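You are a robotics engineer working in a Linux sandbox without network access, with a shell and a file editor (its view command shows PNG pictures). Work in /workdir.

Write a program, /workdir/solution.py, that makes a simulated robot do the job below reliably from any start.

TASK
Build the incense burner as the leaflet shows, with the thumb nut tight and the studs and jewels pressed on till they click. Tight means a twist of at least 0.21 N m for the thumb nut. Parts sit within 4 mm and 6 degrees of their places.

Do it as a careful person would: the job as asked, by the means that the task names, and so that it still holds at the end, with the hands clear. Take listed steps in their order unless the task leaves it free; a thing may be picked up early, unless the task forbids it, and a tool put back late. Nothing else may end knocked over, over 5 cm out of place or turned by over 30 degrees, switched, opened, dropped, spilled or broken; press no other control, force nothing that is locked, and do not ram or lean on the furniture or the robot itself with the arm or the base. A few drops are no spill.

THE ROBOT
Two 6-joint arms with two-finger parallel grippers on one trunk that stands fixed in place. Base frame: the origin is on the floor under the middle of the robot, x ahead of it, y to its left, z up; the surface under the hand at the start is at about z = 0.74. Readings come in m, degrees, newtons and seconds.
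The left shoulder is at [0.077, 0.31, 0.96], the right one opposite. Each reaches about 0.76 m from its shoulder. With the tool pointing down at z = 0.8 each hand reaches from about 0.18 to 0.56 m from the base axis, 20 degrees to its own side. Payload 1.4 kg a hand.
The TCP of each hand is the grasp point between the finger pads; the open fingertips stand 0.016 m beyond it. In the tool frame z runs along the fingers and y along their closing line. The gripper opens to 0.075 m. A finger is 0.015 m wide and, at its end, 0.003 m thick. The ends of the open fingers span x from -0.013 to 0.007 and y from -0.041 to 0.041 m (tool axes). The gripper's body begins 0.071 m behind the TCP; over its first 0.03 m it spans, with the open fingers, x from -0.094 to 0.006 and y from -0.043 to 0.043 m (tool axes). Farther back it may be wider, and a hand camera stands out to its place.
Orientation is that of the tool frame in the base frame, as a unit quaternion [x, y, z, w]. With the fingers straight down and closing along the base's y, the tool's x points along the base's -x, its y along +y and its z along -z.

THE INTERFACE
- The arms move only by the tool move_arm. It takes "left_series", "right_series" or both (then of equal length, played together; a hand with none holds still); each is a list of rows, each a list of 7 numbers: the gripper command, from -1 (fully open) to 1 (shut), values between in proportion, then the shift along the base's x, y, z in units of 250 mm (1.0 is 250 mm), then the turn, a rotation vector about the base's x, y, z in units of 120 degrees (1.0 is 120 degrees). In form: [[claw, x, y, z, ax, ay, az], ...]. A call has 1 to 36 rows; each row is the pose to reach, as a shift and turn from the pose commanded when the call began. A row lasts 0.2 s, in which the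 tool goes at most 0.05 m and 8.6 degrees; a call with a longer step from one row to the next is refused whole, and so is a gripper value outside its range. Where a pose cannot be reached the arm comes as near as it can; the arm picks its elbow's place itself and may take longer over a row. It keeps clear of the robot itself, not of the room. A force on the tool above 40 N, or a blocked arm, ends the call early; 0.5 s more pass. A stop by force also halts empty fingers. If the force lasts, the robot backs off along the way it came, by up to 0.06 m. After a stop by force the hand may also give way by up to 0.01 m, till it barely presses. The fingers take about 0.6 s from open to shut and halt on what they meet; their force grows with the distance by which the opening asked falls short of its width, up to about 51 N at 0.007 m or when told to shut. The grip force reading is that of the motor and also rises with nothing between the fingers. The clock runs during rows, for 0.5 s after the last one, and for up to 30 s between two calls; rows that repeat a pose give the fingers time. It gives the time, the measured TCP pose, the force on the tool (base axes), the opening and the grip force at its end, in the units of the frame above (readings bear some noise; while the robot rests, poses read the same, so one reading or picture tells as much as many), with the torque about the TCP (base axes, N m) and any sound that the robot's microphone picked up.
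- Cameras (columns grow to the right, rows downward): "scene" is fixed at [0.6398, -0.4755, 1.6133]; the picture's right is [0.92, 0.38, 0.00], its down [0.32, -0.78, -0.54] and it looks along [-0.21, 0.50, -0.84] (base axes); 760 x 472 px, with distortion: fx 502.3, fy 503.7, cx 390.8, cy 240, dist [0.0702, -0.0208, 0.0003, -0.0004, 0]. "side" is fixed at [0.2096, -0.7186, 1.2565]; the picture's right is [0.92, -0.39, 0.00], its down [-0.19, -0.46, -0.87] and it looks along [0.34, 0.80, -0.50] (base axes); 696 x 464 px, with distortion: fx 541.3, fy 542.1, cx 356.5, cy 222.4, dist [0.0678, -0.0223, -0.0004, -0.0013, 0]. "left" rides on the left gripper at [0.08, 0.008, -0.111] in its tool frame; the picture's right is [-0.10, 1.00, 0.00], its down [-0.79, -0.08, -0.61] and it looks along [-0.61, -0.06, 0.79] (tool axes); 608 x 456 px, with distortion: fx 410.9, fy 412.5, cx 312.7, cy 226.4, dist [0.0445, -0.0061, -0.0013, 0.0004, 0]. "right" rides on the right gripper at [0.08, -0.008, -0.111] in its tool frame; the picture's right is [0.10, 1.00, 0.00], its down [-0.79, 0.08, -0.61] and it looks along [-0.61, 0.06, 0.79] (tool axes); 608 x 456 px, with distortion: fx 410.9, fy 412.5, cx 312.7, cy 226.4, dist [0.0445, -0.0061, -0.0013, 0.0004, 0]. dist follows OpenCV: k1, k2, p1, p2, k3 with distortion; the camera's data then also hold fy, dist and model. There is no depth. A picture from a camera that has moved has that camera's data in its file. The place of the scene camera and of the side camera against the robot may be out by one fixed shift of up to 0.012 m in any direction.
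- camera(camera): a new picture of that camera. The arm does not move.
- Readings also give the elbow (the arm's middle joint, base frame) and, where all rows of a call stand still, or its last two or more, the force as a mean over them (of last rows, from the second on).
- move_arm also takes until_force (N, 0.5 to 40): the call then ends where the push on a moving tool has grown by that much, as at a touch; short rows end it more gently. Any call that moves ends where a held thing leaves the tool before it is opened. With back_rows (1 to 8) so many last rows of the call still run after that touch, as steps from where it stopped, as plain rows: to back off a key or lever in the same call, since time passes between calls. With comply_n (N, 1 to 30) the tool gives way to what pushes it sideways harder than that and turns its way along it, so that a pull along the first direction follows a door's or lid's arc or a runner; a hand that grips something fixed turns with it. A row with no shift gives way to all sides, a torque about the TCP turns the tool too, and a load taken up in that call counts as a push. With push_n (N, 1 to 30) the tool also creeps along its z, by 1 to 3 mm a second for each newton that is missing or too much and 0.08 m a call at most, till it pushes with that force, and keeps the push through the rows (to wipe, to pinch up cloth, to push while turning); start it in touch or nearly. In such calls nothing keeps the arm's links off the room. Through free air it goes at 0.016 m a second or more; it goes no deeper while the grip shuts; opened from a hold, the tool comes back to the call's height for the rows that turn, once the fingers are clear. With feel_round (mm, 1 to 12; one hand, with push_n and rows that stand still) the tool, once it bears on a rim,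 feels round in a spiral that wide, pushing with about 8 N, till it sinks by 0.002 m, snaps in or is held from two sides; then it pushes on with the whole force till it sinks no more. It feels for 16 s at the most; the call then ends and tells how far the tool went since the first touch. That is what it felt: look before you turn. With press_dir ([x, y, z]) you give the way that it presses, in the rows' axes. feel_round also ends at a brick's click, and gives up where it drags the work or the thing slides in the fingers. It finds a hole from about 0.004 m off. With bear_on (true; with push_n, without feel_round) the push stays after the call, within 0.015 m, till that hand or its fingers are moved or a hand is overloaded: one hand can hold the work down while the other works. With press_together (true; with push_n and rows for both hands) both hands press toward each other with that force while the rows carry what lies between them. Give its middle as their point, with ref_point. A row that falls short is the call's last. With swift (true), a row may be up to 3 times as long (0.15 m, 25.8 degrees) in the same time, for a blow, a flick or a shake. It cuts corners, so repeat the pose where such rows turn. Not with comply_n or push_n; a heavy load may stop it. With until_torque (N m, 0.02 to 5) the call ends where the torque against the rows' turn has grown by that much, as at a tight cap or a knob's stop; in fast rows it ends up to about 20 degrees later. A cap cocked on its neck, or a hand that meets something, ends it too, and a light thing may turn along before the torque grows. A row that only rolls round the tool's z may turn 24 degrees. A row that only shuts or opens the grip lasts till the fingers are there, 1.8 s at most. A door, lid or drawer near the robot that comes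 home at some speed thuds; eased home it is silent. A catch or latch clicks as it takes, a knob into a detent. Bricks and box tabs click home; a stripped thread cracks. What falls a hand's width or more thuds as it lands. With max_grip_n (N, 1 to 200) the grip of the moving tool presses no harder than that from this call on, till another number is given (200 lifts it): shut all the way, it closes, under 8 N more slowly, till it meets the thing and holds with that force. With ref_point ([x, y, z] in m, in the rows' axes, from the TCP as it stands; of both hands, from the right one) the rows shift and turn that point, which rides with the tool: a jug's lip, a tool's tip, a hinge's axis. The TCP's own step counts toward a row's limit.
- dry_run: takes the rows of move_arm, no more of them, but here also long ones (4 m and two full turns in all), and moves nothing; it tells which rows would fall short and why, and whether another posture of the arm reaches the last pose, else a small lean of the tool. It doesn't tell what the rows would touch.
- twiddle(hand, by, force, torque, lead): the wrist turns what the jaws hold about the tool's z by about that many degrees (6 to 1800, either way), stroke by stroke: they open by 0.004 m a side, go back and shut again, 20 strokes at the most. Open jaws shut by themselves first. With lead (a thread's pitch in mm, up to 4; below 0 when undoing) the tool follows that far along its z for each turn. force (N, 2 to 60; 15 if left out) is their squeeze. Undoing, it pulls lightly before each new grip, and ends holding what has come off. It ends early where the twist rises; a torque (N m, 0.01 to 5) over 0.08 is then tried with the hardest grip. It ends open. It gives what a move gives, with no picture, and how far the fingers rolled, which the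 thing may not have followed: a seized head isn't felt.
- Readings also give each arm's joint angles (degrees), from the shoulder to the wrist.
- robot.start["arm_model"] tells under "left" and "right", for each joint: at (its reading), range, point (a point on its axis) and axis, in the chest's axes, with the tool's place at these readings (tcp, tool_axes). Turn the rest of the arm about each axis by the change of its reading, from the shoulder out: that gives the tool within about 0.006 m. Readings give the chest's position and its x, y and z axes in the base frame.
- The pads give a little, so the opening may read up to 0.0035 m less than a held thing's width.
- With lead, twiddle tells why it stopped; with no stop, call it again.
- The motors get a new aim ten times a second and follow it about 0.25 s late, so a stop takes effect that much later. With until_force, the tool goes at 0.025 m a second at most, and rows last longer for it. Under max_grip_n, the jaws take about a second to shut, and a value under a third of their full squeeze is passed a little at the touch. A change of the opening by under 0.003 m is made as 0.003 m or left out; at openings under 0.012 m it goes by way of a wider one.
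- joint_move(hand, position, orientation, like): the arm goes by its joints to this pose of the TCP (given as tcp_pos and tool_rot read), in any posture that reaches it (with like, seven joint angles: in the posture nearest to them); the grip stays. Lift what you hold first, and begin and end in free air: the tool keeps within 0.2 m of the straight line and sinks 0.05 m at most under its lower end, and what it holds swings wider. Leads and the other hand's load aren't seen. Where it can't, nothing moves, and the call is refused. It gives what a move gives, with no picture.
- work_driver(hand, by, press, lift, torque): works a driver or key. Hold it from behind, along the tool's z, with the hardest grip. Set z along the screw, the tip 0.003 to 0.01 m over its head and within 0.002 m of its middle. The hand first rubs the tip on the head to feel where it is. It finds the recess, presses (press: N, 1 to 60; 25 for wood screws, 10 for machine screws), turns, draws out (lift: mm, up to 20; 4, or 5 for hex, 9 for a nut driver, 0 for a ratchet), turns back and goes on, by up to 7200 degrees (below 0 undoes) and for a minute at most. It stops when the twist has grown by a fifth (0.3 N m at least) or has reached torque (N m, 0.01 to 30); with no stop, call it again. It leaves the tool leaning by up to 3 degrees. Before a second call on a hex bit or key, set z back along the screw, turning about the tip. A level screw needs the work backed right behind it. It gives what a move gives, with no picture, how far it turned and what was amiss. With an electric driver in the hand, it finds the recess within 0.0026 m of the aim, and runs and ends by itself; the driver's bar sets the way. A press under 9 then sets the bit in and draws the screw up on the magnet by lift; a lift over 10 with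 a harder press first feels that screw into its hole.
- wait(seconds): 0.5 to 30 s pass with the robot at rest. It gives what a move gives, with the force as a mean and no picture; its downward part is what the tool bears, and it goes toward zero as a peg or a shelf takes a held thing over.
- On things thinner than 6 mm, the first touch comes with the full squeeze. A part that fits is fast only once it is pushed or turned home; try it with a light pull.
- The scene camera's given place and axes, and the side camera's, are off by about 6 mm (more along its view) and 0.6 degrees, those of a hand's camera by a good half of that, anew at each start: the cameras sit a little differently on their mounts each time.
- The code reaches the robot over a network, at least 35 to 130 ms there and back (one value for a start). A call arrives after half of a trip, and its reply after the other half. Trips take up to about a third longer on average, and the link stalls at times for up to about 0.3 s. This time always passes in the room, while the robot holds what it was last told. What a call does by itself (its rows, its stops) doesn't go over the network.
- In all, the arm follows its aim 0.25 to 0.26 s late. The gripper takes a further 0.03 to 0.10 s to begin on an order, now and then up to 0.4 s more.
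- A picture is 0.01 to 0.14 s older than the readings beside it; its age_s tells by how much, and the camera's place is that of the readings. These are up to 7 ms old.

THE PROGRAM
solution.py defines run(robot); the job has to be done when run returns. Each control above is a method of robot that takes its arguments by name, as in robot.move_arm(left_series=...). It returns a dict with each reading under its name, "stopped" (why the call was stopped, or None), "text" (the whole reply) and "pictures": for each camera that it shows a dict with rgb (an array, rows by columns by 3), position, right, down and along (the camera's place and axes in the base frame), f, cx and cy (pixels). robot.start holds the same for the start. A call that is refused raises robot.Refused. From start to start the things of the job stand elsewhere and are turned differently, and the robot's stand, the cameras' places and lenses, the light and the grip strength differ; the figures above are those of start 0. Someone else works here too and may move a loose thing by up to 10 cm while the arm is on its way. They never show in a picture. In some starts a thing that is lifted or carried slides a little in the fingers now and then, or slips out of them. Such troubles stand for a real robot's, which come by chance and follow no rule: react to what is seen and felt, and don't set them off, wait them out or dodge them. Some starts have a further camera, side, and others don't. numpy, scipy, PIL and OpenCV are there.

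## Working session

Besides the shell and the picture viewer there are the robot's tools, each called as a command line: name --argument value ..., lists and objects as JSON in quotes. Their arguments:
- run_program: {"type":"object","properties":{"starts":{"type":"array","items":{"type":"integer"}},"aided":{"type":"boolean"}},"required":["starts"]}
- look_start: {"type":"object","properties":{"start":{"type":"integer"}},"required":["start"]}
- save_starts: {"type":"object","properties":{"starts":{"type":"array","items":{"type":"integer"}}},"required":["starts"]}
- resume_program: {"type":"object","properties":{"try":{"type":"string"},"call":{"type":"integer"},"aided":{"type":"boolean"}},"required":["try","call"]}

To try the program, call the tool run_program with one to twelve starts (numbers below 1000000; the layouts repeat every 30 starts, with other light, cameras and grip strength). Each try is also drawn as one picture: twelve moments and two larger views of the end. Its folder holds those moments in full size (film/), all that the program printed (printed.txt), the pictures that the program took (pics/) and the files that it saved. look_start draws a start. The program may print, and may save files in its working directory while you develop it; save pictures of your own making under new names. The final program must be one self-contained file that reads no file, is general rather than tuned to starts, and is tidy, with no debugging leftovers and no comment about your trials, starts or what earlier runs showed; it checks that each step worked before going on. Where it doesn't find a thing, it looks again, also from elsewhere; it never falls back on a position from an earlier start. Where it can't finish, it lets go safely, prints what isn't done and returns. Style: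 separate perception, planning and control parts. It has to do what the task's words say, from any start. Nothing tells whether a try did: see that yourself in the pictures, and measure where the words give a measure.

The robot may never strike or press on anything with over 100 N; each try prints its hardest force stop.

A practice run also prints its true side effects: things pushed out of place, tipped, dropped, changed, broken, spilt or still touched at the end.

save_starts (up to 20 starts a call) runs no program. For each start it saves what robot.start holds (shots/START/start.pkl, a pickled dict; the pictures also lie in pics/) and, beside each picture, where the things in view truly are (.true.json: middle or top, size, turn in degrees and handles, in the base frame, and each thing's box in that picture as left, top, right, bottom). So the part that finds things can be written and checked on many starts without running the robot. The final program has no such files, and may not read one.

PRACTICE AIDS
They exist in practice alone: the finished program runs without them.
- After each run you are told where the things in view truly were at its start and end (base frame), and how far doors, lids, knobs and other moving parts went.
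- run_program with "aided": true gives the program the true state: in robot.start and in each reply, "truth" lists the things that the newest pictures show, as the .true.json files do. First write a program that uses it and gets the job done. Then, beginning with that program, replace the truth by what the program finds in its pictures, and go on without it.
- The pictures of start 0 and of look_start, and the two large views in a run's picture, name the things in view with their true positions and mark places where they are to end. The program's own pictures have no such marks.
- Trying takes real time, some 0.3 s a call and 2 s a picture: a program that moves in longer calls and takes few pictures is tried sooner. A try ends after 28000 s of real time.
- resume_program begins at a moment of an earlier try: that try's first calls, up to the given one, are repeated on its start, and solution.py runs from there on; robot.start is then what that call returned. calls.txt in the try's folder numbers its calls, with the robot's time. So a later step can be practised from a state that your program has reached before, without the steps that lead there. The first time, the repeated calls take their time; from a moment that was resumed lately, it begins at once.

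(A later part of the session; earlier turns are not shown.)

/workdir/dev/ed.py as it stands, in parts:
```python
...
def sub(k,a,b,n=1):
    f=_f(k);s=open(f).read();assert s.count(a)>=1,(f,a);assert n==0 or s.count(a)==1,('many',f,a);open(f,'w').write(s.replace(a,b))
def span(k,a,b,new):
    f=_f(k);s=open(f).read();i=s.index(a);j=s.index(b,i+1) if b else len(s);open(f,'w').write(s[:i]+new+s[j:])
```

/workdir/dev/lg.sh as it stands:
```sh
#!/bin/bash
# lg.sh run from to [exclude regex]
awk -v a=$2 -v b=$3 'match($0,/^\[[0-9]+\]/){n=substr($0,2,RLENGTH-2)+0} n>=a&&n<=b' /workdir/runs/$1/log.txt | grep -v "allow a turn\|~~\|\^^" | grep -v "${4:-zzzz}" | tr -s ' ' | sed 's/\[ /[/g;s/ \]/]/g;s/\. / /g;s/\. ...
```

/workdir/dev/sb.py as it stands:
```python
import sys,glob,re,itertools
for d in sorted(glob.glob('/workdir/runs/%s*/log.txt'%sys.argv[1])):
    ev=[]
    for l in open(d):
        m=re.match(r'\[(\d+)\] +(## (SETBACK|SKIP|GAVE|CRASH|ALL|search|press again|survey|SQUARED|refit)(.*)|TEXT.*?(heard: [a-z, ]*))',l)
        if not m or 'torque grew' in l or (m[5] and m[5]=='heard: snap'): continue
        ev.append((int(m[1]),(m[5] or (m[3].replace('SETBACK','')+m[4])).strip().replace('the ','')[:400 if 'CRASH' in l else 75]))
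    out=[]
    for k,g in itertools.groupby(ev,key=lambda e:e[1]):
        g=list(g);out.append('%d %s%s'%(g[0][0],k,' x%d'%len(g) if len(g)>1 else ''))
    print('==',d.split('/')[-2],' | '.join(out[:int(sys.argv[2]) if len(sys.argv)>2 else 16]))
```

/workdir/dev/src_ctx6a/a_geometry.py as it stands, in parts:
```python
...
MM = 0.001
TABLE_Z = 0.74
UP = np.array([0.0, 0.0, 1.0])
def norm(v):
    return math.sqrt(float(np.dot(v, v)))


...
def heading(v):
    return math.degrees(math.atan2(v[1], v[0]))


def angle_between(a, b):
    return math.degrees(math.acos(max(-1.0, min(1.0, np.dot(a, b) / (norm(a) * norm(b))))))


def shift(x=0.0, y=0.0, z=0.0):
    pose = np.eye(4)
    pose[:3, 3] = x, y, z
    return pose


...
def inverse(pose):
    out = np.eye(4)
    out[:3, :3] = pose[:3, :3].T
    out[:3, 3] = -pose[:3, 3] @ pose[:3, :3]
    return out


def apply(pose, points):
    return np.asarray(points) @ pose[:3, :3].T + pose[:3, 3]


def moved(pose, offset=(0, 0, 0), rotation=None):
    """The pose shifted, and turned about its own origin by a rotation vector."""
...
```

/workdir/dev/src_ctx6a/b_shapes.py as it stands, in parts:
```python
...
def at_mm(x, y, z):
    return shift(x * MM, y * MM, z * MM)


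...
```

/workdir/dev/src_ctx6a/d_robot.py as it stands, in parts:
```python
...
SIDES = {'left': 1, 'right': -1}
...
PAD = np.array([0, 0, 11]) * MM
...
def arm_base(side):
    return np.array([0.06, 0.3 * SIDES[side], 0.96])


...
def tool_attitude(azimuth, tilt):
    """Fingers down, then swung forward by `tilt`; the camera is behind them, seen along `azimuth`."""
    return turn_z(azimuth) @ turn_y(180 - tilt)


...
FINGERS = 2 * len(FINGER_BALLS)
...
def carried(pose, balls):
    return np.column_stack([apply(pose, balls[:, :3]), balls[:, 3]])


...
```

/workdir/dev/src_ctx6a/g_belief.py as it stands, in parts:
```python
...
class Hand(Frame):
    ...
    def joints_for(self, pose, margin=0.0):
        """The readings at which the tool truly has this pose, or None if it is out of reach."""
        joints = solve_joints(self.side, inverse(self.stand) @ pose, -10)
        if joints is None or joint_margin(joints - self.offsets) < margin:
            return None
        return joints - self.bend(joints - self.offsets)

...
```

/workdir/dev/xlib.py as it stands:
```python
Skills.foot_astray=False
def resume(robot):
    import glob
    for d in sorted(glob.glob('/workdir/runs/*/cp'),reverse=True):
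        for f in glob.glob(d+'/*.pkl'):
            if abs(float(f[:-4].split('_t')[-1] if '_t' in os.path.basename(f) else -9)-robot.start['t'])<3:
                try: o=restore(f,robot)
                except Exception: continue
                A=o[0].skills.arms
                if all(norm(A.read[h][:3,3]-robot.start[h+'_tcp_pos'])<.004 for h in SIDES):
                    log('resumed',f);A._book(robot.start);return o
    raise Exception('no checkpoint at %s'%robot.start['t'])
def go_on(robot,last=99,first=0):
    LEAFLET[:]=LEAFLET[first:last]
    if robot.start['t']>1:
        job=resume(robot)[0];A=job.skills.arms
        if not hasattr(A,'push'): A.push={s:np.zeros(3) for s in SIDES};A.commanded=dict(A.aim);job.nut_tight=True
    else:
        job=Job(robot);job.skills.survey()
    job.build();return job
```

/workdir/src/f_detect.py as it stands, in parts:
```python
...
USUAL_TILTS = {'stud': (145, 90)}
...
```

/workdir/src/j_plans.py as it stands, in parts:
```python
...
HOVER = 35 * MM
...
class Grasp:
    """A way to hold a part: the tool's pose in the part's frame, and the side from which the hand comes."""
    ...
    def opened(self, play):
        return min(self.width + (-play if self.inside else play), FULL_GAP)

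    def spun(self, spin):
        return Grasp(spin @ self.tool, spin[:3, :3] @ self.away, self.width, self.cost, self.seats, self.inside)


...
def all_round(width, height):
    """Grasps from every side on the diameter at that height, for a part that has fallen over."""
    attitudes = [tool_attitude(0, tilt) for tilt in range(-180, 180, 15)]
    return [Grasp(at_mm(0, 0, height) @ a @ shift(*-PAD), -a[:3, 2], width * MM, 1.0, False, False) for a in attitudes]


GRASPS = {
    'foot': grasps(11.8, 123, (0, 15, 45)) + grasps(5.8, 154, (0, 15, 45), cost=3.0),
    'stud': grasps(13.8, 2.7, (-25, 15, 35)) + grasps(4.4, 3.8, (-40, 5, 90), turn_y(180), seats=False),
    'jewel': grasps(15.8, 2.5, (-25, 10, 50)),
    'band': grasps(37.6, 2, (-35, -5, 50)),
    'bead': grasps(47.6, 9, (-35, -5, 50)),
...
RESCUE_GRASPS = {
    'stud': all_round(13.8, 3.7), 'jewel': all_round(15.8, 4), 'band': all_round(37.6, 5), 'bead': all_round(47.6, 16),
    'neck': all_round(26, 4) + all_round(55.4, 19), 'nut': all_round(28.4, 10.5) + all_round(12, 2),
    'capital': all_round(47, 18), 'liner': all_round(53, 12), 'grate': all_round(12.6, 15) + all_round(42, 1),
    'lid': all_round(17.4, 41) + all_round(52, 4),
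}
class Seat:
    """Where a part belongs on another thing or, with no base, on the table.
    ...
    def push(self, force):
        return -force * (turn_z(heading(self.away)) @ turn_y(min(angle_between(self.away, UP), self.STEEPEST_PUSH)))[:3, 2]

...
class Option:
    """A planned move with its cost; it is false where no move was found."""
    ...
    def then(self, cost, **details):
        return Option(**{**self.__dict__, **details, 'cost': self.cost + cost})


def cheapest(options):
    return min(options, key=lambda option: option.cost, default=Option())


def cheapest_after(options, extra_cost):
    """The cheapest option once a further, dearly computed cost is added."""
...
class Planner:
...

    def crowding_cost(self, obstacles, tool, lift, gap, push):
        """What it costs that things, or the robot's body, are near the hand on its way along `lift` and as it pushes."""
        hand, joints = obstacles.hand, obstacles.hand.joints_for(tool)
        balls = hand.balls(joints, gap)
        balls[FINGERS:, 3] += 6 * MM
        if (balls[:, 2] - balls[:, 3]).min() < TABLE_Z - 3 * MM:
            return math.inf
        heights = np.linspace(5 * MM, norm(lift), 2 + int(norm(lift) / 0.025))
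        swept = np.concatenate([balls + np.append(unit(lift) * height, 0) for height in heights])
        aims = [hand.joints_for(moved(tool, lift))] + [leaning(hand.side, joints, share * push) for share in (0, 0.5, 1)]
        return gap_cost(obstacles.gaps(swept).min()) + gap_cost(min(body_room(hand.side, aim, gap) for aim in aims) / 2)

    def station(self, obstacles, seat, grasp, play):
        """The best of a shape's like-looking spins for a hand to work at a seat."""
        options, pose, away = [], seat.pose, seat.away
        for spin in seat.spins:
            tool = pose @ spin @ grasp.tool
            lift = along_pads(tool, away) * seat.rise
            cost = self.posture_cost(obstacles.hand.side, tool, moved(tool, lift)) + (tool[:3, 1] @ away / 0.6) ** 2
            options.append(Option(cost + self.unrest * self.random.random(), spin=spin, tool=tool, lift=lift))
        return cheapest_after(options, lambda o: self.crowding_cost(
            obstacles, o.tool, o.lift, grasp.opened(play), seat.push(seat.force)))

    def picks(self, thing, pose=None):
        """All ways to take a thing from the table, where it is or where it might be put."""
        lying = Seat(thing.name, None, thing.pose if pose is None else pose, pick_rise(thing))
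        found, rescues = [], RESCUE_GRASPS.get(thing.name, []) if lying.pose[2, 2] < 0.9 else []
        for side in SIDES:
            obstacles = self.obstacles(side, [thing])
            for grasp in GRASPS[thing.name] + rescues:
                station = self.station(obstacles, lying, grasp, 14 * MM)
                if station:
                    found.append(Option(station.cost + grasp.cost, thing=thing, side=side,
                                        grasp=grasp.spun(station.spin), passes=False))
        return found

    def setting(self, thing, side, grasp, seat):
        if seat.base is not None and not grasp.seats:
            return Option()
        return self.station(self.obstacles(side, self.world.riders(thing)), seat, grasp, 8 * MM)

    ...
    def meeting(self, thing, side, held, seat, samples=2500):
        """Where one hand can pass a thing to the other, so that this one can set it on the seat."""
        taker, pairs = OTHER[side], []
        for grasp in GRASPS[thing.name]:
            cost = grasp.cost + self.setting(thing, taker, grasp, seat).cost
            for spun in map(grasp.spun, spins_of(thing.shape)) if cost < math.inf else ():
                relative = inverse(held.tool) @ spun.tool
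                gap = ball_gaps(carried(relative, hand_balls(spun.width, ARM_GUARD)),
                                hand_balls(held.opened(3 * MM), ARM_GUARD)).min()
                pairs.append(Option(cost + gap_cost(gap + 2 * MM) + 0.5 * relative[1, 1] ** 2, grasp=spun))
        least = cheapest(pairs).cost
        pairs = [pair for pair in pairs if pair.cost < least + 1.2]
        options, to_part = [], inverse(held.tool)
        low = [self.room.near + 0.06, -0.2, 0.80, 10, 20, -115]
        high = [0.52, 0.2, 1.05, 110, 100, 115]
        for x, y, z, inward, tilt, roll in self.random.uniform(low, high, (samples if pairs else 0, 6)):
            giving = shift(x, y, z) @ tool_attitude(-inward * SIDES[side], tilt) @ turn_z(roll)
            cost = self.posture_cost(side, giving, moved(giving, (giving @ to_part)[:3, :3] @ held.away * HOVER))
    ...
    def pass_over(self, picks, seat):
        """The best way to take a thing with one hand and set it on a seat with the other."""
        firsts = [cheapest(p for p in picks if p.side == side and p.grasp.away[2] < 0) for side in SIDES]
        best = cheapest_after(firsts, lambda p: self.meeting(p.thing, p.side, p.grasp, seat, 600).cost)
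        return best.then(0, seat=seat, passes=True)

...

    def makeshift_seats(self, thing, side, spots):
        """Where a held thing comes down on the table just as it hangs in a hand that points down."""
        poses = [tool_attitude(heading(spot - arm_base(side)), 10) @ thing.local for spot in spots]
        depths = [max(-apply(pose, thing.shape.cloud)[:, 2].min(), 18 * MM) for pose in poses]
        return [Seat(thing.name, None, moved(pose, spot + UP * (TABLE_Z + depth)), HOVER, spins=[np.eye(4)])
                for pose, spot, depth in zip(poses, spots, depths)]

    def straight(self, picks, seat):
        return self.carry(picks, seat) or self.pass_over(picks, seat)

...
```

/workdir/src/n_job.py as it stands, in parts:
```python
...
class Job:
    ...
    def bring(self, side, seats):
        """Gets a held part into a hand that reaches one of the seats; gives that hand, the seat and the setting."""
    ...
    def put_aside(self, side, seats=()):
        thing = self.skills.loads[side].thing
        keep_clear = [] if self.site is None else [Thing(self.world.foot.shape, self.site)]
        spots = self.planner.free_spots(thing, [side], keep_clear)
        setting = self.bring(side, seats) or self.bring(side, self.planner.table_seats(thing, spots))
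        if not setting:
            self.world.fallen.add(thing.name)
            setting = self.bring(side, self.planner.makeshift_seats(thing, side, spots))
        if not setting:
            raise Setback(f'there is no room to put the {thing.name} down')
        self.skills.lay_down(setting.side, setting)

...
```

View /workdir/dev/v.png

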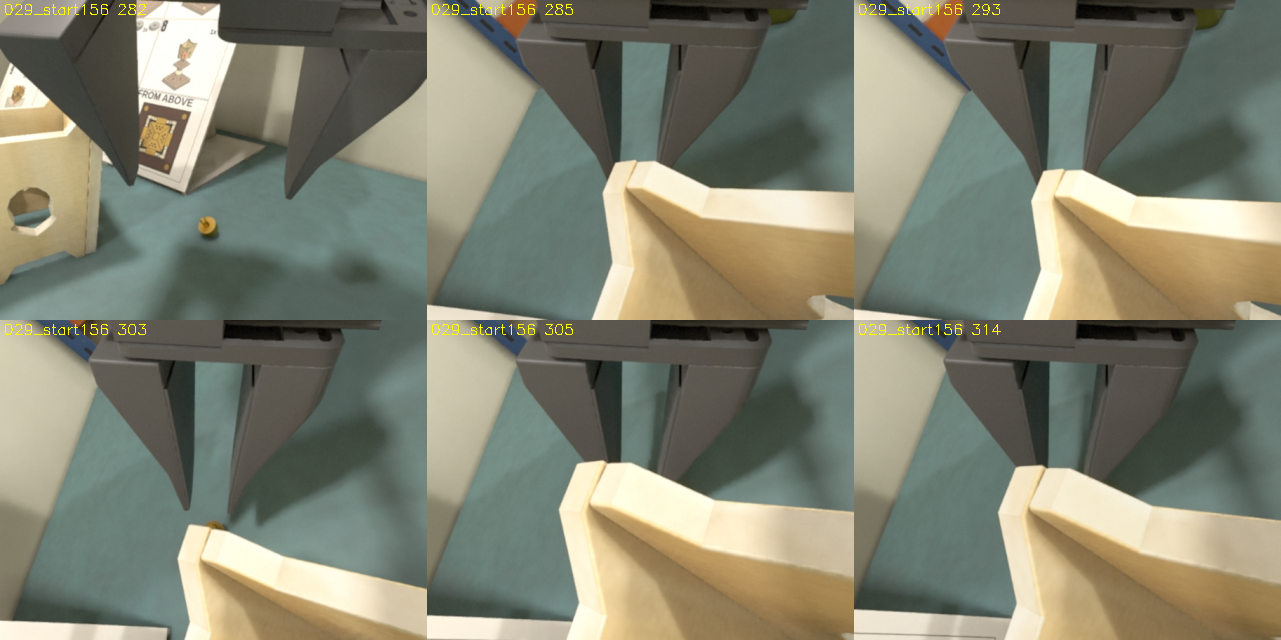

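```bash
cd /workdir && grep -n "##" runs/029_start151/log.txt | sed -n 1,22p | cut -c1-150; python dev/sb.py 029 | cut -c1-400 | head -30
```

```text
156:[37] ## survey [('nut', 8), ('neck', 7), ('jewel', 7), ('body', 7)] []
157:[37] ## move band left cost 0.0 tilt -5 [386.  97. 745.] to [400. 400. 740.] 
177:[54] ## move jewel left cost 0.0 tilt 10 [442.  95. 746.] to [440. 300. 740.] 
198:[71] ## move foot right cost 0.8 tilt 30 [502. -27. 822.] to [380.  30. 740.] 
216:[91] ## move stud right cost 6.1 tilt 5 [ 339. -260.  749.] to [435.  86. 760.] passes
228:[100] ## pass cost 4.4 [401. 160. 959.]
237:[116] ## fit stud left cost 0.3 tilt 25 [-30.  34. 110.   9.  -8.  14.]
273:[140] ## DONE stud [-0.2  0.3  0.5  0.1  0.1  0. ] clicked cpu 47
274:[140] ## move stud right cost 5.5 tilt 0 [ 416. -428.  749.] to [319.  87. 760.] passes
286:[150] ## pass cost 4.8 [ 469.  -26. 1004.]
300:[170] ## fit stud left cost 1.1 tilt 34 [-50.  55.  70.  46.  32. -77.]
343:[200] ## DONE stud [-0.2  0.1  0.3 -0.1  0.   0. ] clicked cpu 54
344:[200] ## move stud left cost 6.5 tilt 0 [ 339. -110.  749.] to [319.  88. 760.] passes
357:[212] ## pass cost 5.4 [ 462. -115.  925.]
367:[223] ## SETBACK the stud is not in the fingers
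369:[226] ## pass cost 5.4 [ 301. -152.  879.]
385:[243] ## SETBACK the stud is not in the fingers
387:[246] ## pass cost 4.9 [ 349. -196.  988.]
400:[259] ## SETBACK the stud is not in the fingers
401:[260] ## pass cost 4.7 [ 479. -137.  929.]
412:[271] ## SETBACK the stud is not in the fingers
413:[272] ## pass cost 6.0 [517.  40. 919.]
== 029_start150 37 survey [('neck', 7), ('jewel', 6), ('stud', 5)] [] | 279 stud is not in fingers x2 | 298 a pose is out of left arm's reach | 308 stud is not in fingers | 507 refit Pressing jewel [ 0.1  0.2  1.1 -0.1  0.3 -0. ] | 532 left arm was stopped (stopped in row 5 (left hand): held thing left tool; c | 590 search band | 922 refit Squaring capital [-0.3  0.5 -0.2  0.   0.1 -6.3] | 944 SQU
== 029_start151 37 survey [('nut', 8), ('neck', 7), ('jewel', 7), ('body', 7)] [] | 223 stud is not in fingers x10 | 350 could not fit 2 more stud: stud is not in fingers | 350 SKIP | 587 band is not where it was | 587 search band | 898 refit Squaring capital [-0.2  0.  -0.2  0.3 -0.2 -6.1] | 920 SQUARED -0.4 | 1067 ALL DONE
== 029_start152 37 survey [('liner', 8), ('body', 7), ('foot', 7), ('lid', 6), ('neck', 6)] [] | 102 stud is not where it was | 194 stud is not in fingers | 438 stud does not find its way in x2 | 710 jewel has missed its seat | 779 a pose is out of right arm's reach | 895 jewel does not find its way in | 940 right arm falls short of its aim | 1349 refit Squaring capital [-0.7  0.7 -0.1 -0.3 -0.1 -
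== 029_start153 37 survey [('foot', 6), ('neck', 5), ('jewel', 4)] [] | 498 bead is not where it was | 854 refit Squaring capital [ 0.4  0.4  0.1 -0.1  0.4 -6.1] | 875 SQUARED 0.4 | 1001 ALL DONE
== 029_start154 37 survey [('stud', 7), ('neck', 6)] [] | 40 stud lies another way round | 144 left arm was stopped (stopped in row 3 (left hand): arm was blocked; comman | 804 refit Squaring capital [ 0.1 -0.4  0.1  0.3  0.1 -6. ] | 832 SQUARED 0.6 | 933 refit Lifting lid [ 2.3 -1.7  1.   0.1 -0.3 -0.2] | 954 ALL DONE
== 029_start155 37 survey [('jewel', 7), ('liner', 7), ('neck', 6), ('stud', 4)] [] | 259 stud is not where it was | 259 search stud | 267 stud is not where it was | 267 search stud | 275 stud is not where it was | 275 search stud | 283 stud is not where it was | 283 search stud | 289 stud is not where it was | 289 search stud | 294 could not fit 1 more stud: stud is not where it was | 294 SKIP | 
== 029_start156 37 survey [('jewel', 7), ('jewel', 6), ('neck', 6), ('stud', 6)] [] | 77 a pose is out of left arm's reach | 203 stud is not in fingers x3 | 279 search stud | 285 stud is not where it was | 285 search stud | 293 stud is not where it was | 293 search stud | 305 stud is not where it was | 306 search stud | 314 stud is not where it was | 315 search stud | 321 stud is not where it was 
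== 029_start157 37 survey [('stud', 8), ('jewel', 7), ('lid', 7), ('foot', 6), ('capital', 6), | 164 refit Pressing stud [ 0.3 -0.2  1.1  0.1  0.2 -0. ] | 182 refit Pressing stud [ 0.3 -0.2  1.1  0.2  0.6 -0. ] | 344 stud is not where it was | 929 refit Squaring capital [ 0.2 -1.2  0.1  0.2 -0.3 -6.2] | 951 SQUARED 0.4 | 1068 ALL DONE
```

```bash
cd /workdir && N=30 W=160 dev/lg.sh 029_start151 201 244 "fit " ; ls runs/029_start151/pics | awk -F_ '$1>200 && $1<245' | tr '\n' ' '; python dev/v.py 3 029s151:204,212,219,221,237,239
```

```text
[205] nudge l [2.2 -0.6 25.8] -> [1.2 0.1 3.8 -0.3 -0.2 0.5] F [-0.1, 0.5, 0.6]
[207] nudge l [2 0.3 14] -> [-1.9 0.4 1 0.2 0 -0.2] F [4.0, -6.9, 1.3]
[208] nudge l [-1.9 0.4 1] -> [-1 1 0.4 0.3 0.2 -0.2] F [-1.3, 2.8, 0.2]
[209] gap l 0.0 -> 12.4 50.9
[212] ## pass cost 5.4 [462 -115 925]
[218] nudge r [4.4 -20.3 12.2] -> [1.7 -2.3 0.7 0.4 0.2 0] F [0.1, -0.9, 0.5]
[220] nudge r [3.3 -13.1 4.5] -> [1.4 -2 -1.5 -0.2 0.1 -0.6] F [4.7, -3.2, -1.2]
[221] nudge r [1.4 -2 -1.5] -> [1 -2 -1.5 -0.2 -0 -0.4] F [-0.5, 0.0, -1.1]
[222] nudge r [1 -2 -1.5] -> [0.4 -0.9 -0.4 -0.1 -0.2 -0.2] F [0.3, -2.1, -0.1]
[223] gap r 0.0 -> 0.0 35.3
[223] ## SETBACK the stud is not in the fingers
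[225] gap r 27.8 -> 28.0 0.0
[226] ## pass cost 5.4 [301 -152 879]
[233] nudge r [3.3 -24.6 -0.4] -> [-2.4 -1.9 -2.1 0.1 0.5 -0.2] F [0.4, -0.3, -0.4]
[235] nudge r [-0.8 -14.5 -1.2] -> [1.6 -2.5 -1.2 -0.6 -0.4 -0.1] F [1.0, -3.3, -0.5]
[236] nudge r [1.6 -2.5 -1.2] -> [1.7 -2.2 -1.3 -0.6 -0.4 -0.1] F [0.4, -3.7, 0.1]
[237] nudge r [1.7 -2.2 -1.3] -> [1.4 -1.9 -1.5 -0.6 -0.5 0] F [1.9, -5.3, 0.2]
[238] nudge r [1.4 -1.9 -1.5] -> [1.5 -0.8 -2 -0.7 -0.6 0.1] F [2.0, -4.6, -1.1]
[239] nudge r [1.5 -0.8 -2] -> [-0 2.1 1.5 0.3 -0 0.2] F [0.9, -2.4, -0.1]
[240] nudge r [-0 2.1 1.5] -> [-0.6 2 1.8 0.3 0.2 0.4] F [0.7, -1.8, 0.4]
[241] nudge r [-0.6 2 1.8] -> [-1 1.6 1.2 0.3 0.4 0.2] F [-0.4, -0.6, 0.4]
[242] nudge r [-1 1.6 1.2] -> [-1.1 1.3 1 0.7 0.1 -0.2] F [0.3, -0.2, 0.2]
[243] gap r 0.0 -> 24.7 50.7
[243] ## SETBACK the stud is not in the fingers
203_left.json 203_left.png 212_left.json 212_left.png 218_left.json 218_left.png 225_left.json 225_left.png 233_left.json 233_left.png 238_left.json 238_left.png 240_left.json 240_left.png 244_left.json 244_left.png no 221
no 237
no 239
```

View /workdir/dev/v.png

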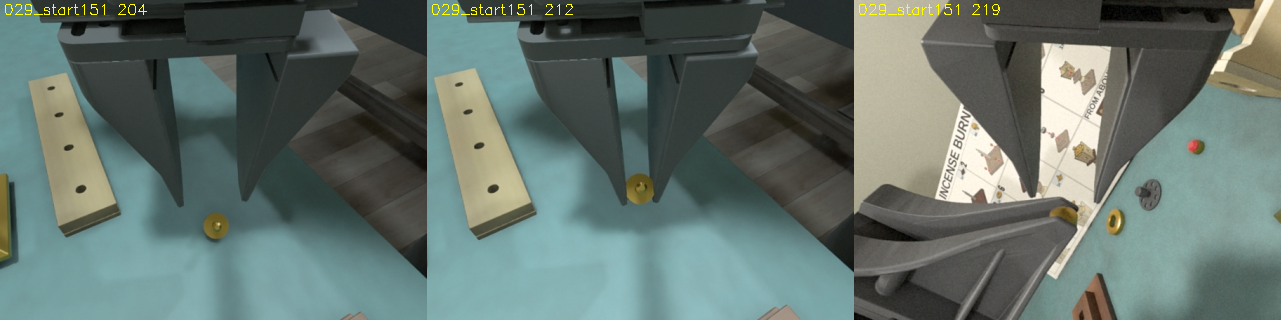

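```bash
cd /workdir && cat src/c_parts.py; grep -n "FINGER_OUTLINE\|^PAD\|^FINGERS" src/d_robot.py | head; cat dev/x7.py; cat dev/ed.py
```

```text
STUD_SEAT = at_mm(58, 58, 19.7)
JEWEL_SEAT = at_mm(33.4, 0, 30.7) @ turn_y(37)
WINDOW = at_mm(38, 0, 50) @ turn_y(96.3)


def body_rim(inset):
    corners = [(43.5, inset - 43.5, 99.7), (43.5, -33, 99.7), (42.4, -22, 89.6)]
    line = np.array(corners + [(x, -y, z) for x, y, z in corners[::-1]]) - [inset, 0, 0]
    return line * MM, UP


SHAPES = {shape.name: shape for shape in [
    Shape('foot', [Solid('square', WOOD, [(0, 0), (72, 0), (72, 7), (70, 7), (70, 19.7), (47.7, 19.7), (16, 44), (0, 44)]),
                   rod('square', GREY, 5.9, 44, 143.5), rod('round', GREY, 2.9, 143.5, 164),
                   rod('round', BRASS, 2.2, 0, 5.7, pose=JEWEL_SEAT, fourfold=True)],
          [(circle(2.6, STUD_SEAT), UP)], period=90, coloured=(-1, 40 * MM)),
    Shape('stud', [Solid('round', BRASS, [(0, -9.85), (1.2, -9.85), (2.17, -8.85), (2.17, 0), (0, 0)], crisp=False),
                   Solid('round', BRASS, [(0, 0), (6.9, 0), (6.9, 7.5), (0.3, 11.8), (0, 11.8)])]),
    Shape('jewel', [rod('round', BRASS, 8, 0, 8),
                    Solid('round', RED, [(0, 8), (7.1, 8), (3.9, 12), (0, 12)], crisp=False)]),
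    Shape('band', [bored(BRASS, 9, [(14, 0), (18.8, 1.3), (18.8, 8.7), (14, 10)])]),
    Shape('bead', [bored(CREAM, 8.9, [(11.3, 0), (17.5, 3.3), (21.7, 8), (23.8, 12.5), (23.8, 19.5), (21.7, 24),
                                      (17.5, 28.7), (11.3, 32)], 0.4)]),
    Shape('neck', [bored(WOOD, 8.9, [(13, 0), (13, 8), (27.7, 14.7), (27.7, 24)])]),
    Shape('capital', [Solid('square', WOOD, [(6.5, 0), (41.7, 0), (42, 10), (23.4, 10), (23.5, 26), (6.5, 26)])],
          period=90),
    Shape('washer', [bored(GREY, 3.4, [(12.9, 0), (12.9, 6)])], coloured=(5 * MM, 1)),
    Shape('nut', [rod('round', GREY, 14.4, 6.5, 14.6, bore=3.2), rod('round', GREY, 6, 0, 6.5, bore=3.2, outlined=False)],
          coloured=(14 * MM, 1)),
    Shape('body', [Solid('square', CREAM, [(24.6, 0), (32.3, 0), (42.4, 89.6), (34.7, 89.6)]),
                   rod('square', CREAM, 3, 89.6, 99, pose=at_mm(39.5, 37, 0), stretch=2, fourfold=True, outlined=False)],
          [body_rim(0), body_rim(7.7), (circle(10.8, WINDOW), WINDOW[:3, 2])], period=90, edges_below=88 * MM),
    Shape('liner', [Solid('square', BRASS, [(0, 0), (25.4, 0), (29.2, 36), (28.2, 36), (24.6, 1.5), (0, 1.5)]),
                    rod('square', BRASS, 7.4, 35, 36, pose=at_mm(36.6, 0, 0), stretch=7.8, fourfold=True)], period=90),
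    Shape('grate', [rod('round', GREY, 21, 0, 1.5), rod('round', GREY, 4, 1.5, 9, outlined=False),
                    rod('round', GREY, 6.3, 9, 21)]),
    Shape('lid', [Solid('square', BRASS, [(0, 0), (26, 0), (26, 7.6), (30.5, 7.6), (30.5, 8.2), (7.9, 30), (0, 30)]),
                  Solid('round', BRASS, [(0, 30), (5.4, 30), (5.4, 34), (8.7, 36.4), (8.7, 46.8), (0.5, 53), (0, 53)])],
          period=90),
    Shape('strip', [rod('square', CREAM, 15, 0, 12, stretch=65)], period=180),
]}
COUNTS = {name: {'stud': 4, 'jewel': 4, 'band': 2}.get(name, 1) for name in SHAPES}


8:PAD = np.array([0, 0, 11]) * MM
23:FINGER_OUTLINE = np.array([(-31.1, 0.8, -13.0), (-5.6, -0.2, 15.0), (5.5, 0.15, 16.3), (6.3, 2.6, 16.7),
123:FINGERS = 2 * len(FINGER_BALLS)
Job.MOVES_PER_CHORE=10
def experiment(robot):
    if robot.start['t']>1: job=resume(robot)[0]
    else: job=Job(robot);job.skills.survey()
    while True:
        try: job.build();say('ALL DONE');break
        except Setback as e:
            if LEAFLET[0].name in('stud','jewel') and LEAFLET[0].name in str(e).split(':')[0]: say('SKIP');del LEAFLET[0]
            else: say('GAVE UP');break
    job.withdraw();checkpoint((job,),'end')
import glob
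def _f(k): return glob.glob(f'/workdir/src/{k}*')[0] if len(k)<3 else '/workdir/'+k
def sub(k,a,b,n=1):
    f=_f(k);s=open(f).read();assert s.count(a)>=1,(f,a);assert n==0 or s.count(a)==1,('many',f,a);open(f,'w').write(s.replace(a,b))
def span(k,a,b,new):
    f=_f(k);s=open(f).read();i=s.index(a);j=s.index(b,i+1) if b else len(s);open(f,'w').write(s[:i]+new+s[j:])
```

```bash
cd /workdir && cp -r src dev/src_ctx7a && PYTHONPATH=dev python - <<'E'
from ed import *
sub('j','''    attitudes = [tool_attitude(0, tilt) for tilt in range(-180, 180, 15)]
    return [Grasp(at_mm(0, 0, height) @ a @ shift(*-PAD), -a[:3, 2], width * MM, 1.0, False, False) for a in attitudes]
''','''    attitudes = {tilt: tool_attitude(0, tilt) for tilt in range(-165, 195, 15)}
    return [Grasp(at_mm(0, 0, height) @ attitude @ shift(*-PAD), -attitude[:3, 2], width * MM, abs(tilt - 15) / 40,
                  False, False) for tilt, attitude in attitudes.items()]
''')
sub('j','''        balls = hand.balls(joints, gap)
        balls[FINGERS:, 3] += 6 * MM
''','''        balls = hand.balls(joints, gap)
        balls[FINGERS:, 3] += 6 * MM
        if seat.base is None:
            balls = np.concatenate([balls, self.line_of_sight(hand.side, tool)])
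''')
sub('j','''    def crowding_cost(self, obstacles, tool, lift, gap, push):''','''    def line_of_sight(self, side, tool):
        """Balls from the hand's camera to its fingertips."""
        points = np.linspace(self.world.cameras[side].local[:3, 3], PAD, 16)[:-1]
        return carried(tool, np.column_stack([points, np.linspace(1, 5, len(points)) * MM]))

    def crowding_cost(self, obstacles, seat, tool, lift, gap):''')
sub('j','''        hand, joints = obstacles.hand, obstacles.hand.joints_for(tool)
        balls = hand.balls(joints, gap)''','''        hand, joints, push = obstacles.hand, obstacles.hand.joints_for(tool), seat.push(seat.force)
        balls = hand.balls(joints, gap)''')
sub('j','''        return cheapest_after(options, lambda o: self.crowding_cost(
            obstacles, o.tool, o.lift, grasp.opened(play), seat.push(seat.force)))''','''        return cheapest_after(options, lambda o: self.crowding_cost(obstacles, seat, o.tool, o.lift, grasp.opened(play)))''')
sub('j','''        found, rescues = [], RESCUE_GRASPS.get(thing.name, []) if lying.pose[2, 2] < 0.9 else []
        for side in SIDES:
            obstacles = self.obstacles(side, [thing])
            for grasp in GRASPS[thing.name] + rescues:
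                station = self.station(obstacles, lying, grasp, 14 * MM)
                if station:
                    found.append(Option(station.cost + grasp.cost, thing=thing, side=side,
                                        grasp=grasp.spun(station.spin), passes=False))
        return found
''','''        rescues = RESCUE_GRASPS.get(thing.name, []) if lying.pose[2, 2] < 0.9 else []

        def feasible(choice):
            for side in SIDES:
                obstacles = self.obstacles(side, [thing])
                for grasp in choice:
                    station = self.station(obstacles, lying, grasp, 14 * MM)
                    if station:
                        yield Option(station.cost + grasp.cost, thing=thing, side=side, grasp=grasp.spun(station.spin))
        return list(feasible(GRASPS[thing.name])) or list(feasible(rescues))
''')
sub('j','''                relative = inverse(held.tool) @ spun.tool
                gap =''','''                relative = inverse(held.tool) @ spun.tool
                if held.width < 20 * MM and norm(apply(relative, PAD) - PAD) < 9 * MM:
                    continue
                gap =''')
sub('j','return best.then(0, seat=seat, passes=True)','return best.then(0, seat=seat)')
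span('j','    def makeshift_seats(','    def straight(','''    def makeshift(self, thing, side, grasp, spots):
        """The best way to let a held thing go just over the table, hanging as nearly right way up as it can."""
        options, usual = [], USUAL_TILTS.get(thing.name, (0,))[0]
        for spot, tilt in itertools.product(spots, range(-30, 61, 15)):
            pose = tool_attitude(heading(spot - arm_base(side)), tilt) @ thing.local
            depth = max(-apply(pose, thing.shape.cloud)[:, 2].min(), 18 * MM)
            seat = Seat(thing.name, None, moved(pose, spot + UP * (TABLE_Z + depth)), HOVER, spins=[np.eye(4)])
            options.append(self.setting(thing, side, grasp, seat).then(abs(angle_between(pose[:3, 2], UP) - usual) / 10))
        return cheapest(options).then(0, side=side)

''')
sub('n','''            setting = self.bring(side, self.planner.makeshift_seats(thing, side, spots))''','''            setting = self.planner.makeshift(thing, side, self.skills.loads[side].grasp, spots)''')
E
grep -n "passes" src/*.py dev/hooks.py dev/xlib.py | cut -c1-200; cat src/m_fitting.py
```

```text
dev/hooks.py:50:_trace(Job,'move',lambda s,o,w:o and say('move',w,o.side,'cost %.1f'%o.cost,'tilt',_tilt(o.grasp),(o.thing.middle/MM).round(),'to',(o.seat.pose[:3,3]/MM).round(),'passes' if o.passes e
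# =============================================================================
# Control: fitting a part on its seat
# =============================================================================


class Fitting:
    """Sets a held part on its seat: aims by eye, feels for the way in, and lowers it."""

    ATTEMPTS = 7
    TRIES_PER_GRIP = 1
    AIM = 0.6 * MM
    REST_HEIGHT = 0.0

    def __init__(self, skills, side, seat, setting):
        self.skills, self.side, self.seat, self.setting = skills, side, seat, setting
        self.world, self.arms = skills.world, skills.arms
        self.load = skills.loads[side]
        self.thing = self.load.thing

    def tool_at(self, height, beside=0.0):
        return self.seat.pose @ shift(0, beside, height) @ self.setting.spin @ self.load.grasp.tool

    @property
    def height(self):
        return self.seat.error(self.thing)[2]

    def look(self):
        self.world.track(self.skills.confirm(self.side, self.world.foot), self.thing)

    def hover(self, above_gate, tolerance, beside=0.0):
        self.arms.settle(self.side, self.tool_at(self.seat.gate + above_gate, beside), self.seat.away, tolerance, 1.8 * MM)

    def sink(self, depth):
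        self.arms.glide(self.side, moved(self.arms.aim[self.side], -self.seat.away * depth), 4)
        self.world.touched(self.side)

    def touch_down(self):
        self.sink(9 * MM)

    def bear_down(self):
        self.sink(9 * MM)

    def lift_off(self):
        self.sink(-18 * MM)

    def rub(self, width, rows=24):
        """Swings the aim across the seat's axis, ever wider and in ever new directions."""
        aim, first = self.arms.aim[self.side], self.skills.planner.random.uniform(0, 360)
        swings = [(self.seat.pose @ turn_z(first + 17 * row))[:3, 0] * width * (0.4 + 0.6 * row / rows)
                  * math.sin(row * math.pi / 2) for row in range(1, rows + 1)]
        self.arms.send(self.side, [moved(aim, swing) for swing in swings])

    def bears_on_gate(self):
        """Books that the part rests beside its way in, which tells how deep it lies in the fingers."""
        sight = np.append(unit(self.thing.local[:3, 3] - self.world.cameras[self.side].local[:3, 3]), np.zeros(3))
        give = self.world.slack(self.thing, spread([0.6, 0.1, 0.6], [0.5, 1.5, 0.5]))
        self.world.belief.loosen(self.thing, np.outer(sight, sight) * (2 * MM) ** 2 + give)
        self.world.rests_at(self.thing, self.seat.base, self.seat.local @ shift(z=self.seat.gate))

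    def is_in(self):
        return self.height < self.seat.gate - min(5 * MM, 0.3 * self.seat.gate)

    def enter(self):
        for attempt in range(self.ATTEMPTS):
            self.hover(5 * MM, 2.5 * MM)
            self.look()
            self.hover(3 * MM, self.AIM)
            self.touch_down()
            if not self.is_in():
                self.rub((4 + attempt % 3) * MM)
            self.bear_down()
            self.look()
            if self.is_in():
                return
            self.bears_on_gate()
            self.lift_off()
        raise Setback(f'the {self.thing.name} does not find its way in')

    def drive_home(self):
        if self.height > 12 * MM:
            self.arms.nudge(self.side, self.tool_at(6 * MM))
            self.world.touched(self.side)
            self.look()
        for attempt in range(4):
            if self.height > 0.8 * MM:
                self.arms.nudge(self.side, self.tool_at(-3 * MM))
                self.world.touched(self.side)
                self.look()
            if self.height < (2.5 + attempt) * MM:
                return
            self.rub(4 * MM, 12)
        raise Setback(f'the {self.thing.name} does not go down')

    def book_rest(self):
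        """Takes the part to have dropped square onto its seat from where it was let go."""
        seat, thing = self.seat, self.thing
        error = seat.error(thing)
        x, y = np.clip(error[:2], -seat.play, seat.play)
        rest = thing.shape.alike(seat.local @ shift(x, y, self.REST_HEIGHT) @ turn_z(math.degrees(error[5])), thing.local)
        across = min(seat.play / MM / 2, 1.5)
        sigmas = spread([across, across, 0.4 + 0.2 * self.REST_HEIGHT / MM], [0.4, 0.4, 2.5])
        self.world.belief.reset(thing, seat.base, rest, np.diag(sigmas ** 2))

    def run(self):
        self.skills.park(OTHER[self.side])
        self.skills.come_to(self.side, self.setting.tool, self.setting.lift, self.load.grasp.opened(8 * MM))
        self.look()
        self.load.tries += 1
        self.enter()
        self.drive_home()
        self.skills.let_go(self.side, self.seat.base)
        self.book_rest()
        self.world.touched(self.side)
        self.skills.back_off(self.side)
        self.skills.inspect(self.side, self.thing)


class Placing(Fitting):
    """For parts that lie loose in their seats: centres them by eye just over it, and lets go without pressing."""

    def enter(self):
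        self.hover(5 * MM, 2 * MM)
        self.look()

    def drive_home(self):
        for _ in range(3):
            self.arms.settle(self.side, self.tool_at(2 * MM), UP, self.AIM, 1.2 * MM)
            self.look()
            if self.height < 4 * MM and norm(self.seat.error(self.thing)[:2]) < 1.2 * MM:
                self.skills.open_up(self.side)
                return
        self.world.touched(self.side)
        raise Setback(f'the {self.thing.name} does not get to the middle of its seat')


class FineFitting(Fitting):
    """For small parts, which are brought down with a measured push."""

    LEAST_DEPTH = 1.7 * MM

    @property
    def aside(self):
        return norm(self.seat.error(self.thing)[:2])

    def bear(self, force, rise=0.0):
        self.arms.bear(self.side, self.seat.push(force), moved(self.arms.aim[self.side], self.seat.away * rise))
        self.world.touched(self.side)

    def touch_down(self):
        self.sink(8 * MM)
        self.bear(3, 4 * MM)

    def bear_down(self):
        self.bear(7, -2 * MM)

    def lift_off(self):
        self.bear(0)
        self.sink(-9 * MM)

    def is_in(self):
        return -3 * MM < self.height < self.seat.gate - self.LEAST_DEPTH and self.aside < 5.5 * MM

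    def bears_on_gate(self):
        if self.aside < 8.5 * MM and abs(self.height - self.seat.gate) < 5 * MM:
            super().bears_on_gate()

    def feel_depth(self):
        """Touches down beside the way in, to learn how deep the part lies in the fingers."""
        self.hover(3 * MM, 1.2 * MM, -5.5 * MM)
        self.touch_down()
        self.look()
        self.bears_on_gate()
        self.lift_off()


class PressFitting(FineFitting):
    """Presses a part on till it clicks."""

    def drive_home(self):
        self.skills.press(self.side, self.thing, self.seat)
        if self.thing not in self.world.clicked:
            self.look()
            if not self.is_in():
                raise Setback(f'the {self.thing.name} has missed its seat')


class StudFitting(PressFitting):
    """A stud has come through two hands, so its place in the fingers is less sure, and a new grip is dear."""

    TRIES_PER_GRIP = 3

    def enter(self):
        self.feel_depth()
        super().enter()


class ScrewFitting(FineFitting):
    """Sets the thumb nut on the rod and turns it until the thread has it."""

    REST_HEIGHT = 5.5 * MM
    LEAST_DEPTH = 3.7 * MM

    def enter(self):
        self.arms.turn(self.side, self.seat.pose, Tightening.HALF_STROKE)
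        self.setting.spin = SHAPES['nut'].alike(np.eye(4), inverse(self.seat.pose) @ self.thing.pose)
        self.look()
        self.feel_depth()
        super().enter()

    def drive_home(self):
        self.arms.turn(self.side, self.seat.pose, -2 * Tightening.HALF_STROKE)
        self.bear(0)


class Reworking:
    """Takes hold of a part that sits on the work already."""

    def __init__(self, skills, thing, seat):
        self.skills, self.world, self.arms, self.thing, self.seat = skills, skills.world, skills.arms, thing, seat
        planner = skills.planner
        self.station = cheapest(
            planner.station(planner.obstacles(side, [thing]), seat, grasp, 10 * MM).then(grasp.cost, side=side, grasp=grasp)
            for side in SIDES for grasp in GRASPS[thing.name] if grasp.seats)
        if not self.station:
            raise Setback(f'no hand reaches the {thing.name}')
        self.side, self.grasp = self.station.side, self.station.grasp
        self.hand = self.world.hands[self.side]
        skills.park(OTHER[self.side])

    @property
    def hold(self):
        spin = self.thing.shape.alike(np.eye(4), inverse(self.thing.pose) @ self.seat.pose @ self.station.spin)
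        return self.side, self.thing, self.grasp.spun(spin), self.station.lift


class Lifting(Reworking):
    """Takes a part that sits amiss off its seat again."""

    def run(self):
        self.skills.take(*self.hold)
        self.skills.back_off(self.side)


class Pressing(Reworking):
    """Presses home a stud or a jewel that has not clicked, or has come undone again."""

    def run(self):
        self.skills.close_on(*self.hold)
        self.skills.press(self.side, self.thing, self.seat)
        self.skills.back_off(self.side)


class Twisting(Reworking):
    """Turns a part that sits on the rod, bearing on it so that the foot does not turn along."""

    def bear(self, force):
        self.arms.bear(self.side, self.seat.push(force))

    def turn(self, angle, **options):
        self.arms.turn(self.side, self.seat.pose, angle, **options)

    def look(self):
        self.world.touched(self.side)
        for thing in self.world.landmarks():
            self.world.belief.loosen(thing, sliding(0, 2.5))
        return self.skills.confirm(self.side, self.world.foot)


class Tightening(Twisting):
    """Runs the thumb nut down stroke by stroke, and tightens it."""

    HALF_STROKE = 90
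    STROKES = 22
    TOUCHING_TWIST, FINAL_TWIST = 0.12, 0.44
    LIGHT_PUSH = 6.0

    @property
    def twist(self):
        return self.arms.reply[f'{self.side}_wrist_torque'][2]

    def grip(self):
        """Winds the open hand back and takes hold of the nut."""
        nut = self.thing
        self.turn(self.HALF_STROKE + self.hand.joints[5])
        self.world.belief.loosen(nut, np.diag(spread([0, 0, 0.6], 0) ** 2))
        self.world.track(self.look(), nut)
        upright = self.seat.pose @ shift(z=self.seat.error(nut)[2])
        tool = nut.shape.alike(upright, self.hand.pose @ inverse(self.grasp.tool)) @ self.grasp.tool
        self.arms.settle(self.side, tool, UP, 1.5 * MM, 1.8 * MM)
        self.arms.set_gap(self.side, 0.0)
        if abs(self.hand.gap - self.grasp.width) > 4 * MM:
            raise Setback('the nut is not in the fingers')

    def quick_stroke(self):
        """Tells whether the nut has met the washer."""
        self.bear(self.LIGHT_PUSH)
        try:
            self.turn(-2 * self.HALF_STROKE, until_torque=self.TOUCHING_TWIST)
        except Setback:
            return True
        self.bear(0)
        return False

    def firm_stroke(self):
        """Turns on in small steps; tells whether the twist has come up to the final one."""
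        self.bear(self.seat.force)
        turned = 0.0
        while self.twist < self.FINAL_TWIST and turned < 2 * self.HALF_STROKE:
            step = 3.5 if self.twist > 0.18 else 6.5
            self.turn(-step)
            turned += step
        tight = self.twist >= self.FINAL_TWIST
        self.turn(5)
        self.bear(0)
        return tight

    def run(self):
        arms, side, opened = self.arms, self.side, self.grasp.opened(12 * MM)
        arms.gap_asked[side] = opened
        self.skills.come_to(side, self.station.tool, self.station.lift, opened)
        stages = [self.quick_stroke, self.firm_stroke]
        for _ in range(self.STROKES):
            self.grip()
            if stages[0]():
                del stages[0]
            arms.set_gap(side, opened)
            if not stages:
                self.look()
                self.skills.back_off(side)
                self.look()
                return
        raise Setback('the nut does not get tight')


class Squaring(Twisting):
    """Turns the capital, which the nut drags round within its play, back into line with the foot."""

    NEAR_ENOUGH = 1.5

    @property
    def askew(self):
        return math.degrees(self.seat.error(self.thing)[5])

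    def run(self):
        self.look()
        self.skills.close_on(*self.hold)
        self.bear(self.seat.force)
        self.look()
        step = 0.0
        for _ in range(8):
            if abs(self.askew) > self.NEAR_ENOUGH:
                step = -math.copysign(3, self.askew)
                self.turn(step)
                self.look()
        self.turn(-step)
        self.bear(0)
        self.skills.back_off(self.side)
        self.look()
```

```bash
cd /workdir && grep -n "TRIES_PER_GRIP\|\.tries" src/*.py; sed -n 50p dev/hooks.py; grep "##" runs/029_start152/log.txt | cut -c1-130 | sed -n 4,62p
```

```text
src/l_skills.py:15:        self.thing, self.gap, self.planned, self.tries = thing, gap, grasp, 0
src/m_fitting.py:10:    TRIES_PER_GRIP = 1
src/m_fitting.py:108:        self.load.tries += 1
src/m_fitting.py:190:    TRIES_PER_GRIP = 3
_trace(Job,'move',lambda s,o,w:o and say('move',w,o.side,'cost %.1f'%o.cost,'tilt',_tilt(o.grasp),(o.thing.middle/MM).round(),'to',(o.seat.pose[:3,3]/MM).round(),'passes' if o.passes else ''))
[78] ## move stud right cost 2.5 tilt 0 [370.  48. 749.] to [399. 260. 750.] 
[102] ## SETBACK the stud is not where it was
[102] ## move foot left cost 0.8 tilt 30 [504.  16. 822.] to [370.  40. 740.] 
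[122] ## move stud right cost 5.5 tilt 0 [ 399. -400.  749.] to [425.  99. 760.] passes
[132] ## pass cost 4.6 [322. 193. 910.]
[148] ## fit stud left cost 0.4 tilt 29 [-26.  31. 116.   8. -16.  28.]
[178] ## DONE stud [-0.2  0.3  0.4 -0.   0.2  0. ] clicked cpu 57
[178] ## move stud right cost 6.7 tilt 10 [ 465. -230.  749.] to [425. -17. 760.] passes
[194] ## SETBACK the stud is not in the fingers
[195] ## move stud left cost 6.4 tilt 10 [414. 270. 749.] to [425. -17. 760.] passes
[206] ## pass cost 5.4 [ 422. -166. 1031.]
[221] ## fit stud right cost 0.4 tilt 35 [ 38.  34. 115.  -5.   4.  -4.]
[251] ## DONE stud [ 0.4 -0.2  0.6 -0.1  0.2 -0. ] clicked cpu 69
[251] ## move stud right cost 7.4 tilt 15 [ 465. -230.  749.] to [309. 100. 760.] passes
[266] ## pass cost 5.1 [396. 133. 985.]
[283] ## fit stud left cost 0.6 tilt 24 [-49.  33. 110.  22. -20.  51.]
[310] ## DONE stud [ 0.2 -0.2  0.1 -0.2  0.   0. ] clicked cpu 77
[310] ## move stud right cost 10.4 tilt 55 [684.  33. 749.] to [310. 101. 760.] passes
[323] ## pass cost 4.4 [ 381. -131. 1007.]
[339] ## fit stud left cost 0.9 tilt -10 [-50.  34. 112.  39.   8.  52.]
[438] ## SETBACK the stud does not find its way in
[439] ## fit stud left cost 1.0 tilt -5 [-31.  32. 114.  35.  -6. -48.]
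[530] ## SETBACK the stud does not find its way in
[531] ## fit stud left cost 1.9 tilt -5 [-29.  26. 125.  28.  -5. -91.]
[559] ## DONE stud [-0.2  0.3  0.2  0.1  0.2 -0. ] clicked cpu 92
[559] ## move jewel right cost 0.5 tilt 5 [299. -89. 746.] to [366.  10. 771.] 
[569] ## fit jewel right cost 0.6 tilt 4 [ 33.  36. 113.   2.  31.  11.]
[586] ## DONE jewel [ 0.  -0.1  0.4 -1.2 -0.1 -0. ] clicked cpu 97
[586] ## move jewel left cost 0.6 tilt 5 [354. 186. 746.] to [366.  75. 771.] 
[597] ## fit jewel left cost 0.6 tilt 4 [-20.  32. 121.   7. -34. -15.]
[613] ## DONE jewel [ 0.2  0.1  0.2  0.7 -0.   0. ] clicked cpu 101
[613] ## move jewel left cost 0.8 tilt 25 [495. 136. 746.] to [400.  42. 771.] 
[622] ## fit jewel left cost 1.7 tilt 22 [-30.  66.  52.  72. -18.  -4.]
[640] ## DONE jewel [ 0.1  0.2  0.5  0.2  0.1 -0. ] clicked cpu 103
[640] ## move jewel right cost 2.7 tilt 40 [615.  40. 746.] to [333.  41. 771.] 
[651] ## fit jewel right cost 1.2 tilt 37 [ 56.  31. 113.  17.   8. -98.]
[710] ## SETBACK the jewel has missed its seat
[712] ## fit jewel right cost 1.4 tilt 36 [ 57.  31. 114.  17.   6. -98.]
[779] ## SETBACK a pose is out of the right arm's reach
[780] ## move foot left cost 0.6 tilt 15 [410.  41. 822.] to [380.  40. 740.] 
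[800] ## fit jewel right cost 1.6 tilt 66 [ 42.  31. 131. -19.  43. -85.]
[895] ## SETBACK the jewel does not find its way in
[896] ## fit jewel right cost 2.2 tilt 66 [ 42.  32. 129. -19.  41. -83.]
[940] ## SETBACK the right arm falls short of its aim
[942] ## move band left cost 2.3 tilt -15 [448. 390. 745.] to [378.  43. 784.] 
[954] ## fit band left cost 2.4 tilt -15 [-27.  45.  88.  52. -15. -74.]
[975] ## DONE band [ 0.3  0.2  0.3 -0.2 -0.1  0. ]  cpu 139
[975] ## move bead left cost 0.9 tilt -15 [422. 179. 756.] to [380.  42. 794.] 
[986] ## fit bead left cost 0.7 tilt -16 [-52.  38.  96.  47.  16.  81.]
[1005] ## DONE bead [ 0.2  0.9 -0.1 -0.6 -0.4 -0. ]  cpu 142
[1005] ## move band left cost 1.6 tilt 25 [610. 131. 745.] to [378.  43. 826.] 
[1015] ## fit band left cost 0.2 tilt 24 [-41.  22. 110.  25.  10. -27.]
[1033] ## DONE band [ 0.1  0.1 -0.1 -0.  -0.1  0. ]  cpu 144
[1033] ## move neck left cost 0.2 tilt 5 [355. 325. 752.] to [378.  43. 836.] 
[1042] ## fit neck left cost 0.1 tilt 5 [-39.  36.  82.  56.  -1.   3.]
[1059] ## DONE neck [ 0.3  0.  -0.3 -0.   0.  -0. ]  cpu 147
[1059] ## move capital left cost 0.3 tilt 5 [498. 285. 753.] to [378.  44. 860.] 
[1069] ## fit capital left cost 0.2 tilt 5 [-37.  35.  79.  62.   2. -39.]
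[1085] ## DONE capital [ 1.2 -0.1 -0.3 -0.2  0.  -0. ]  cpu 150
```

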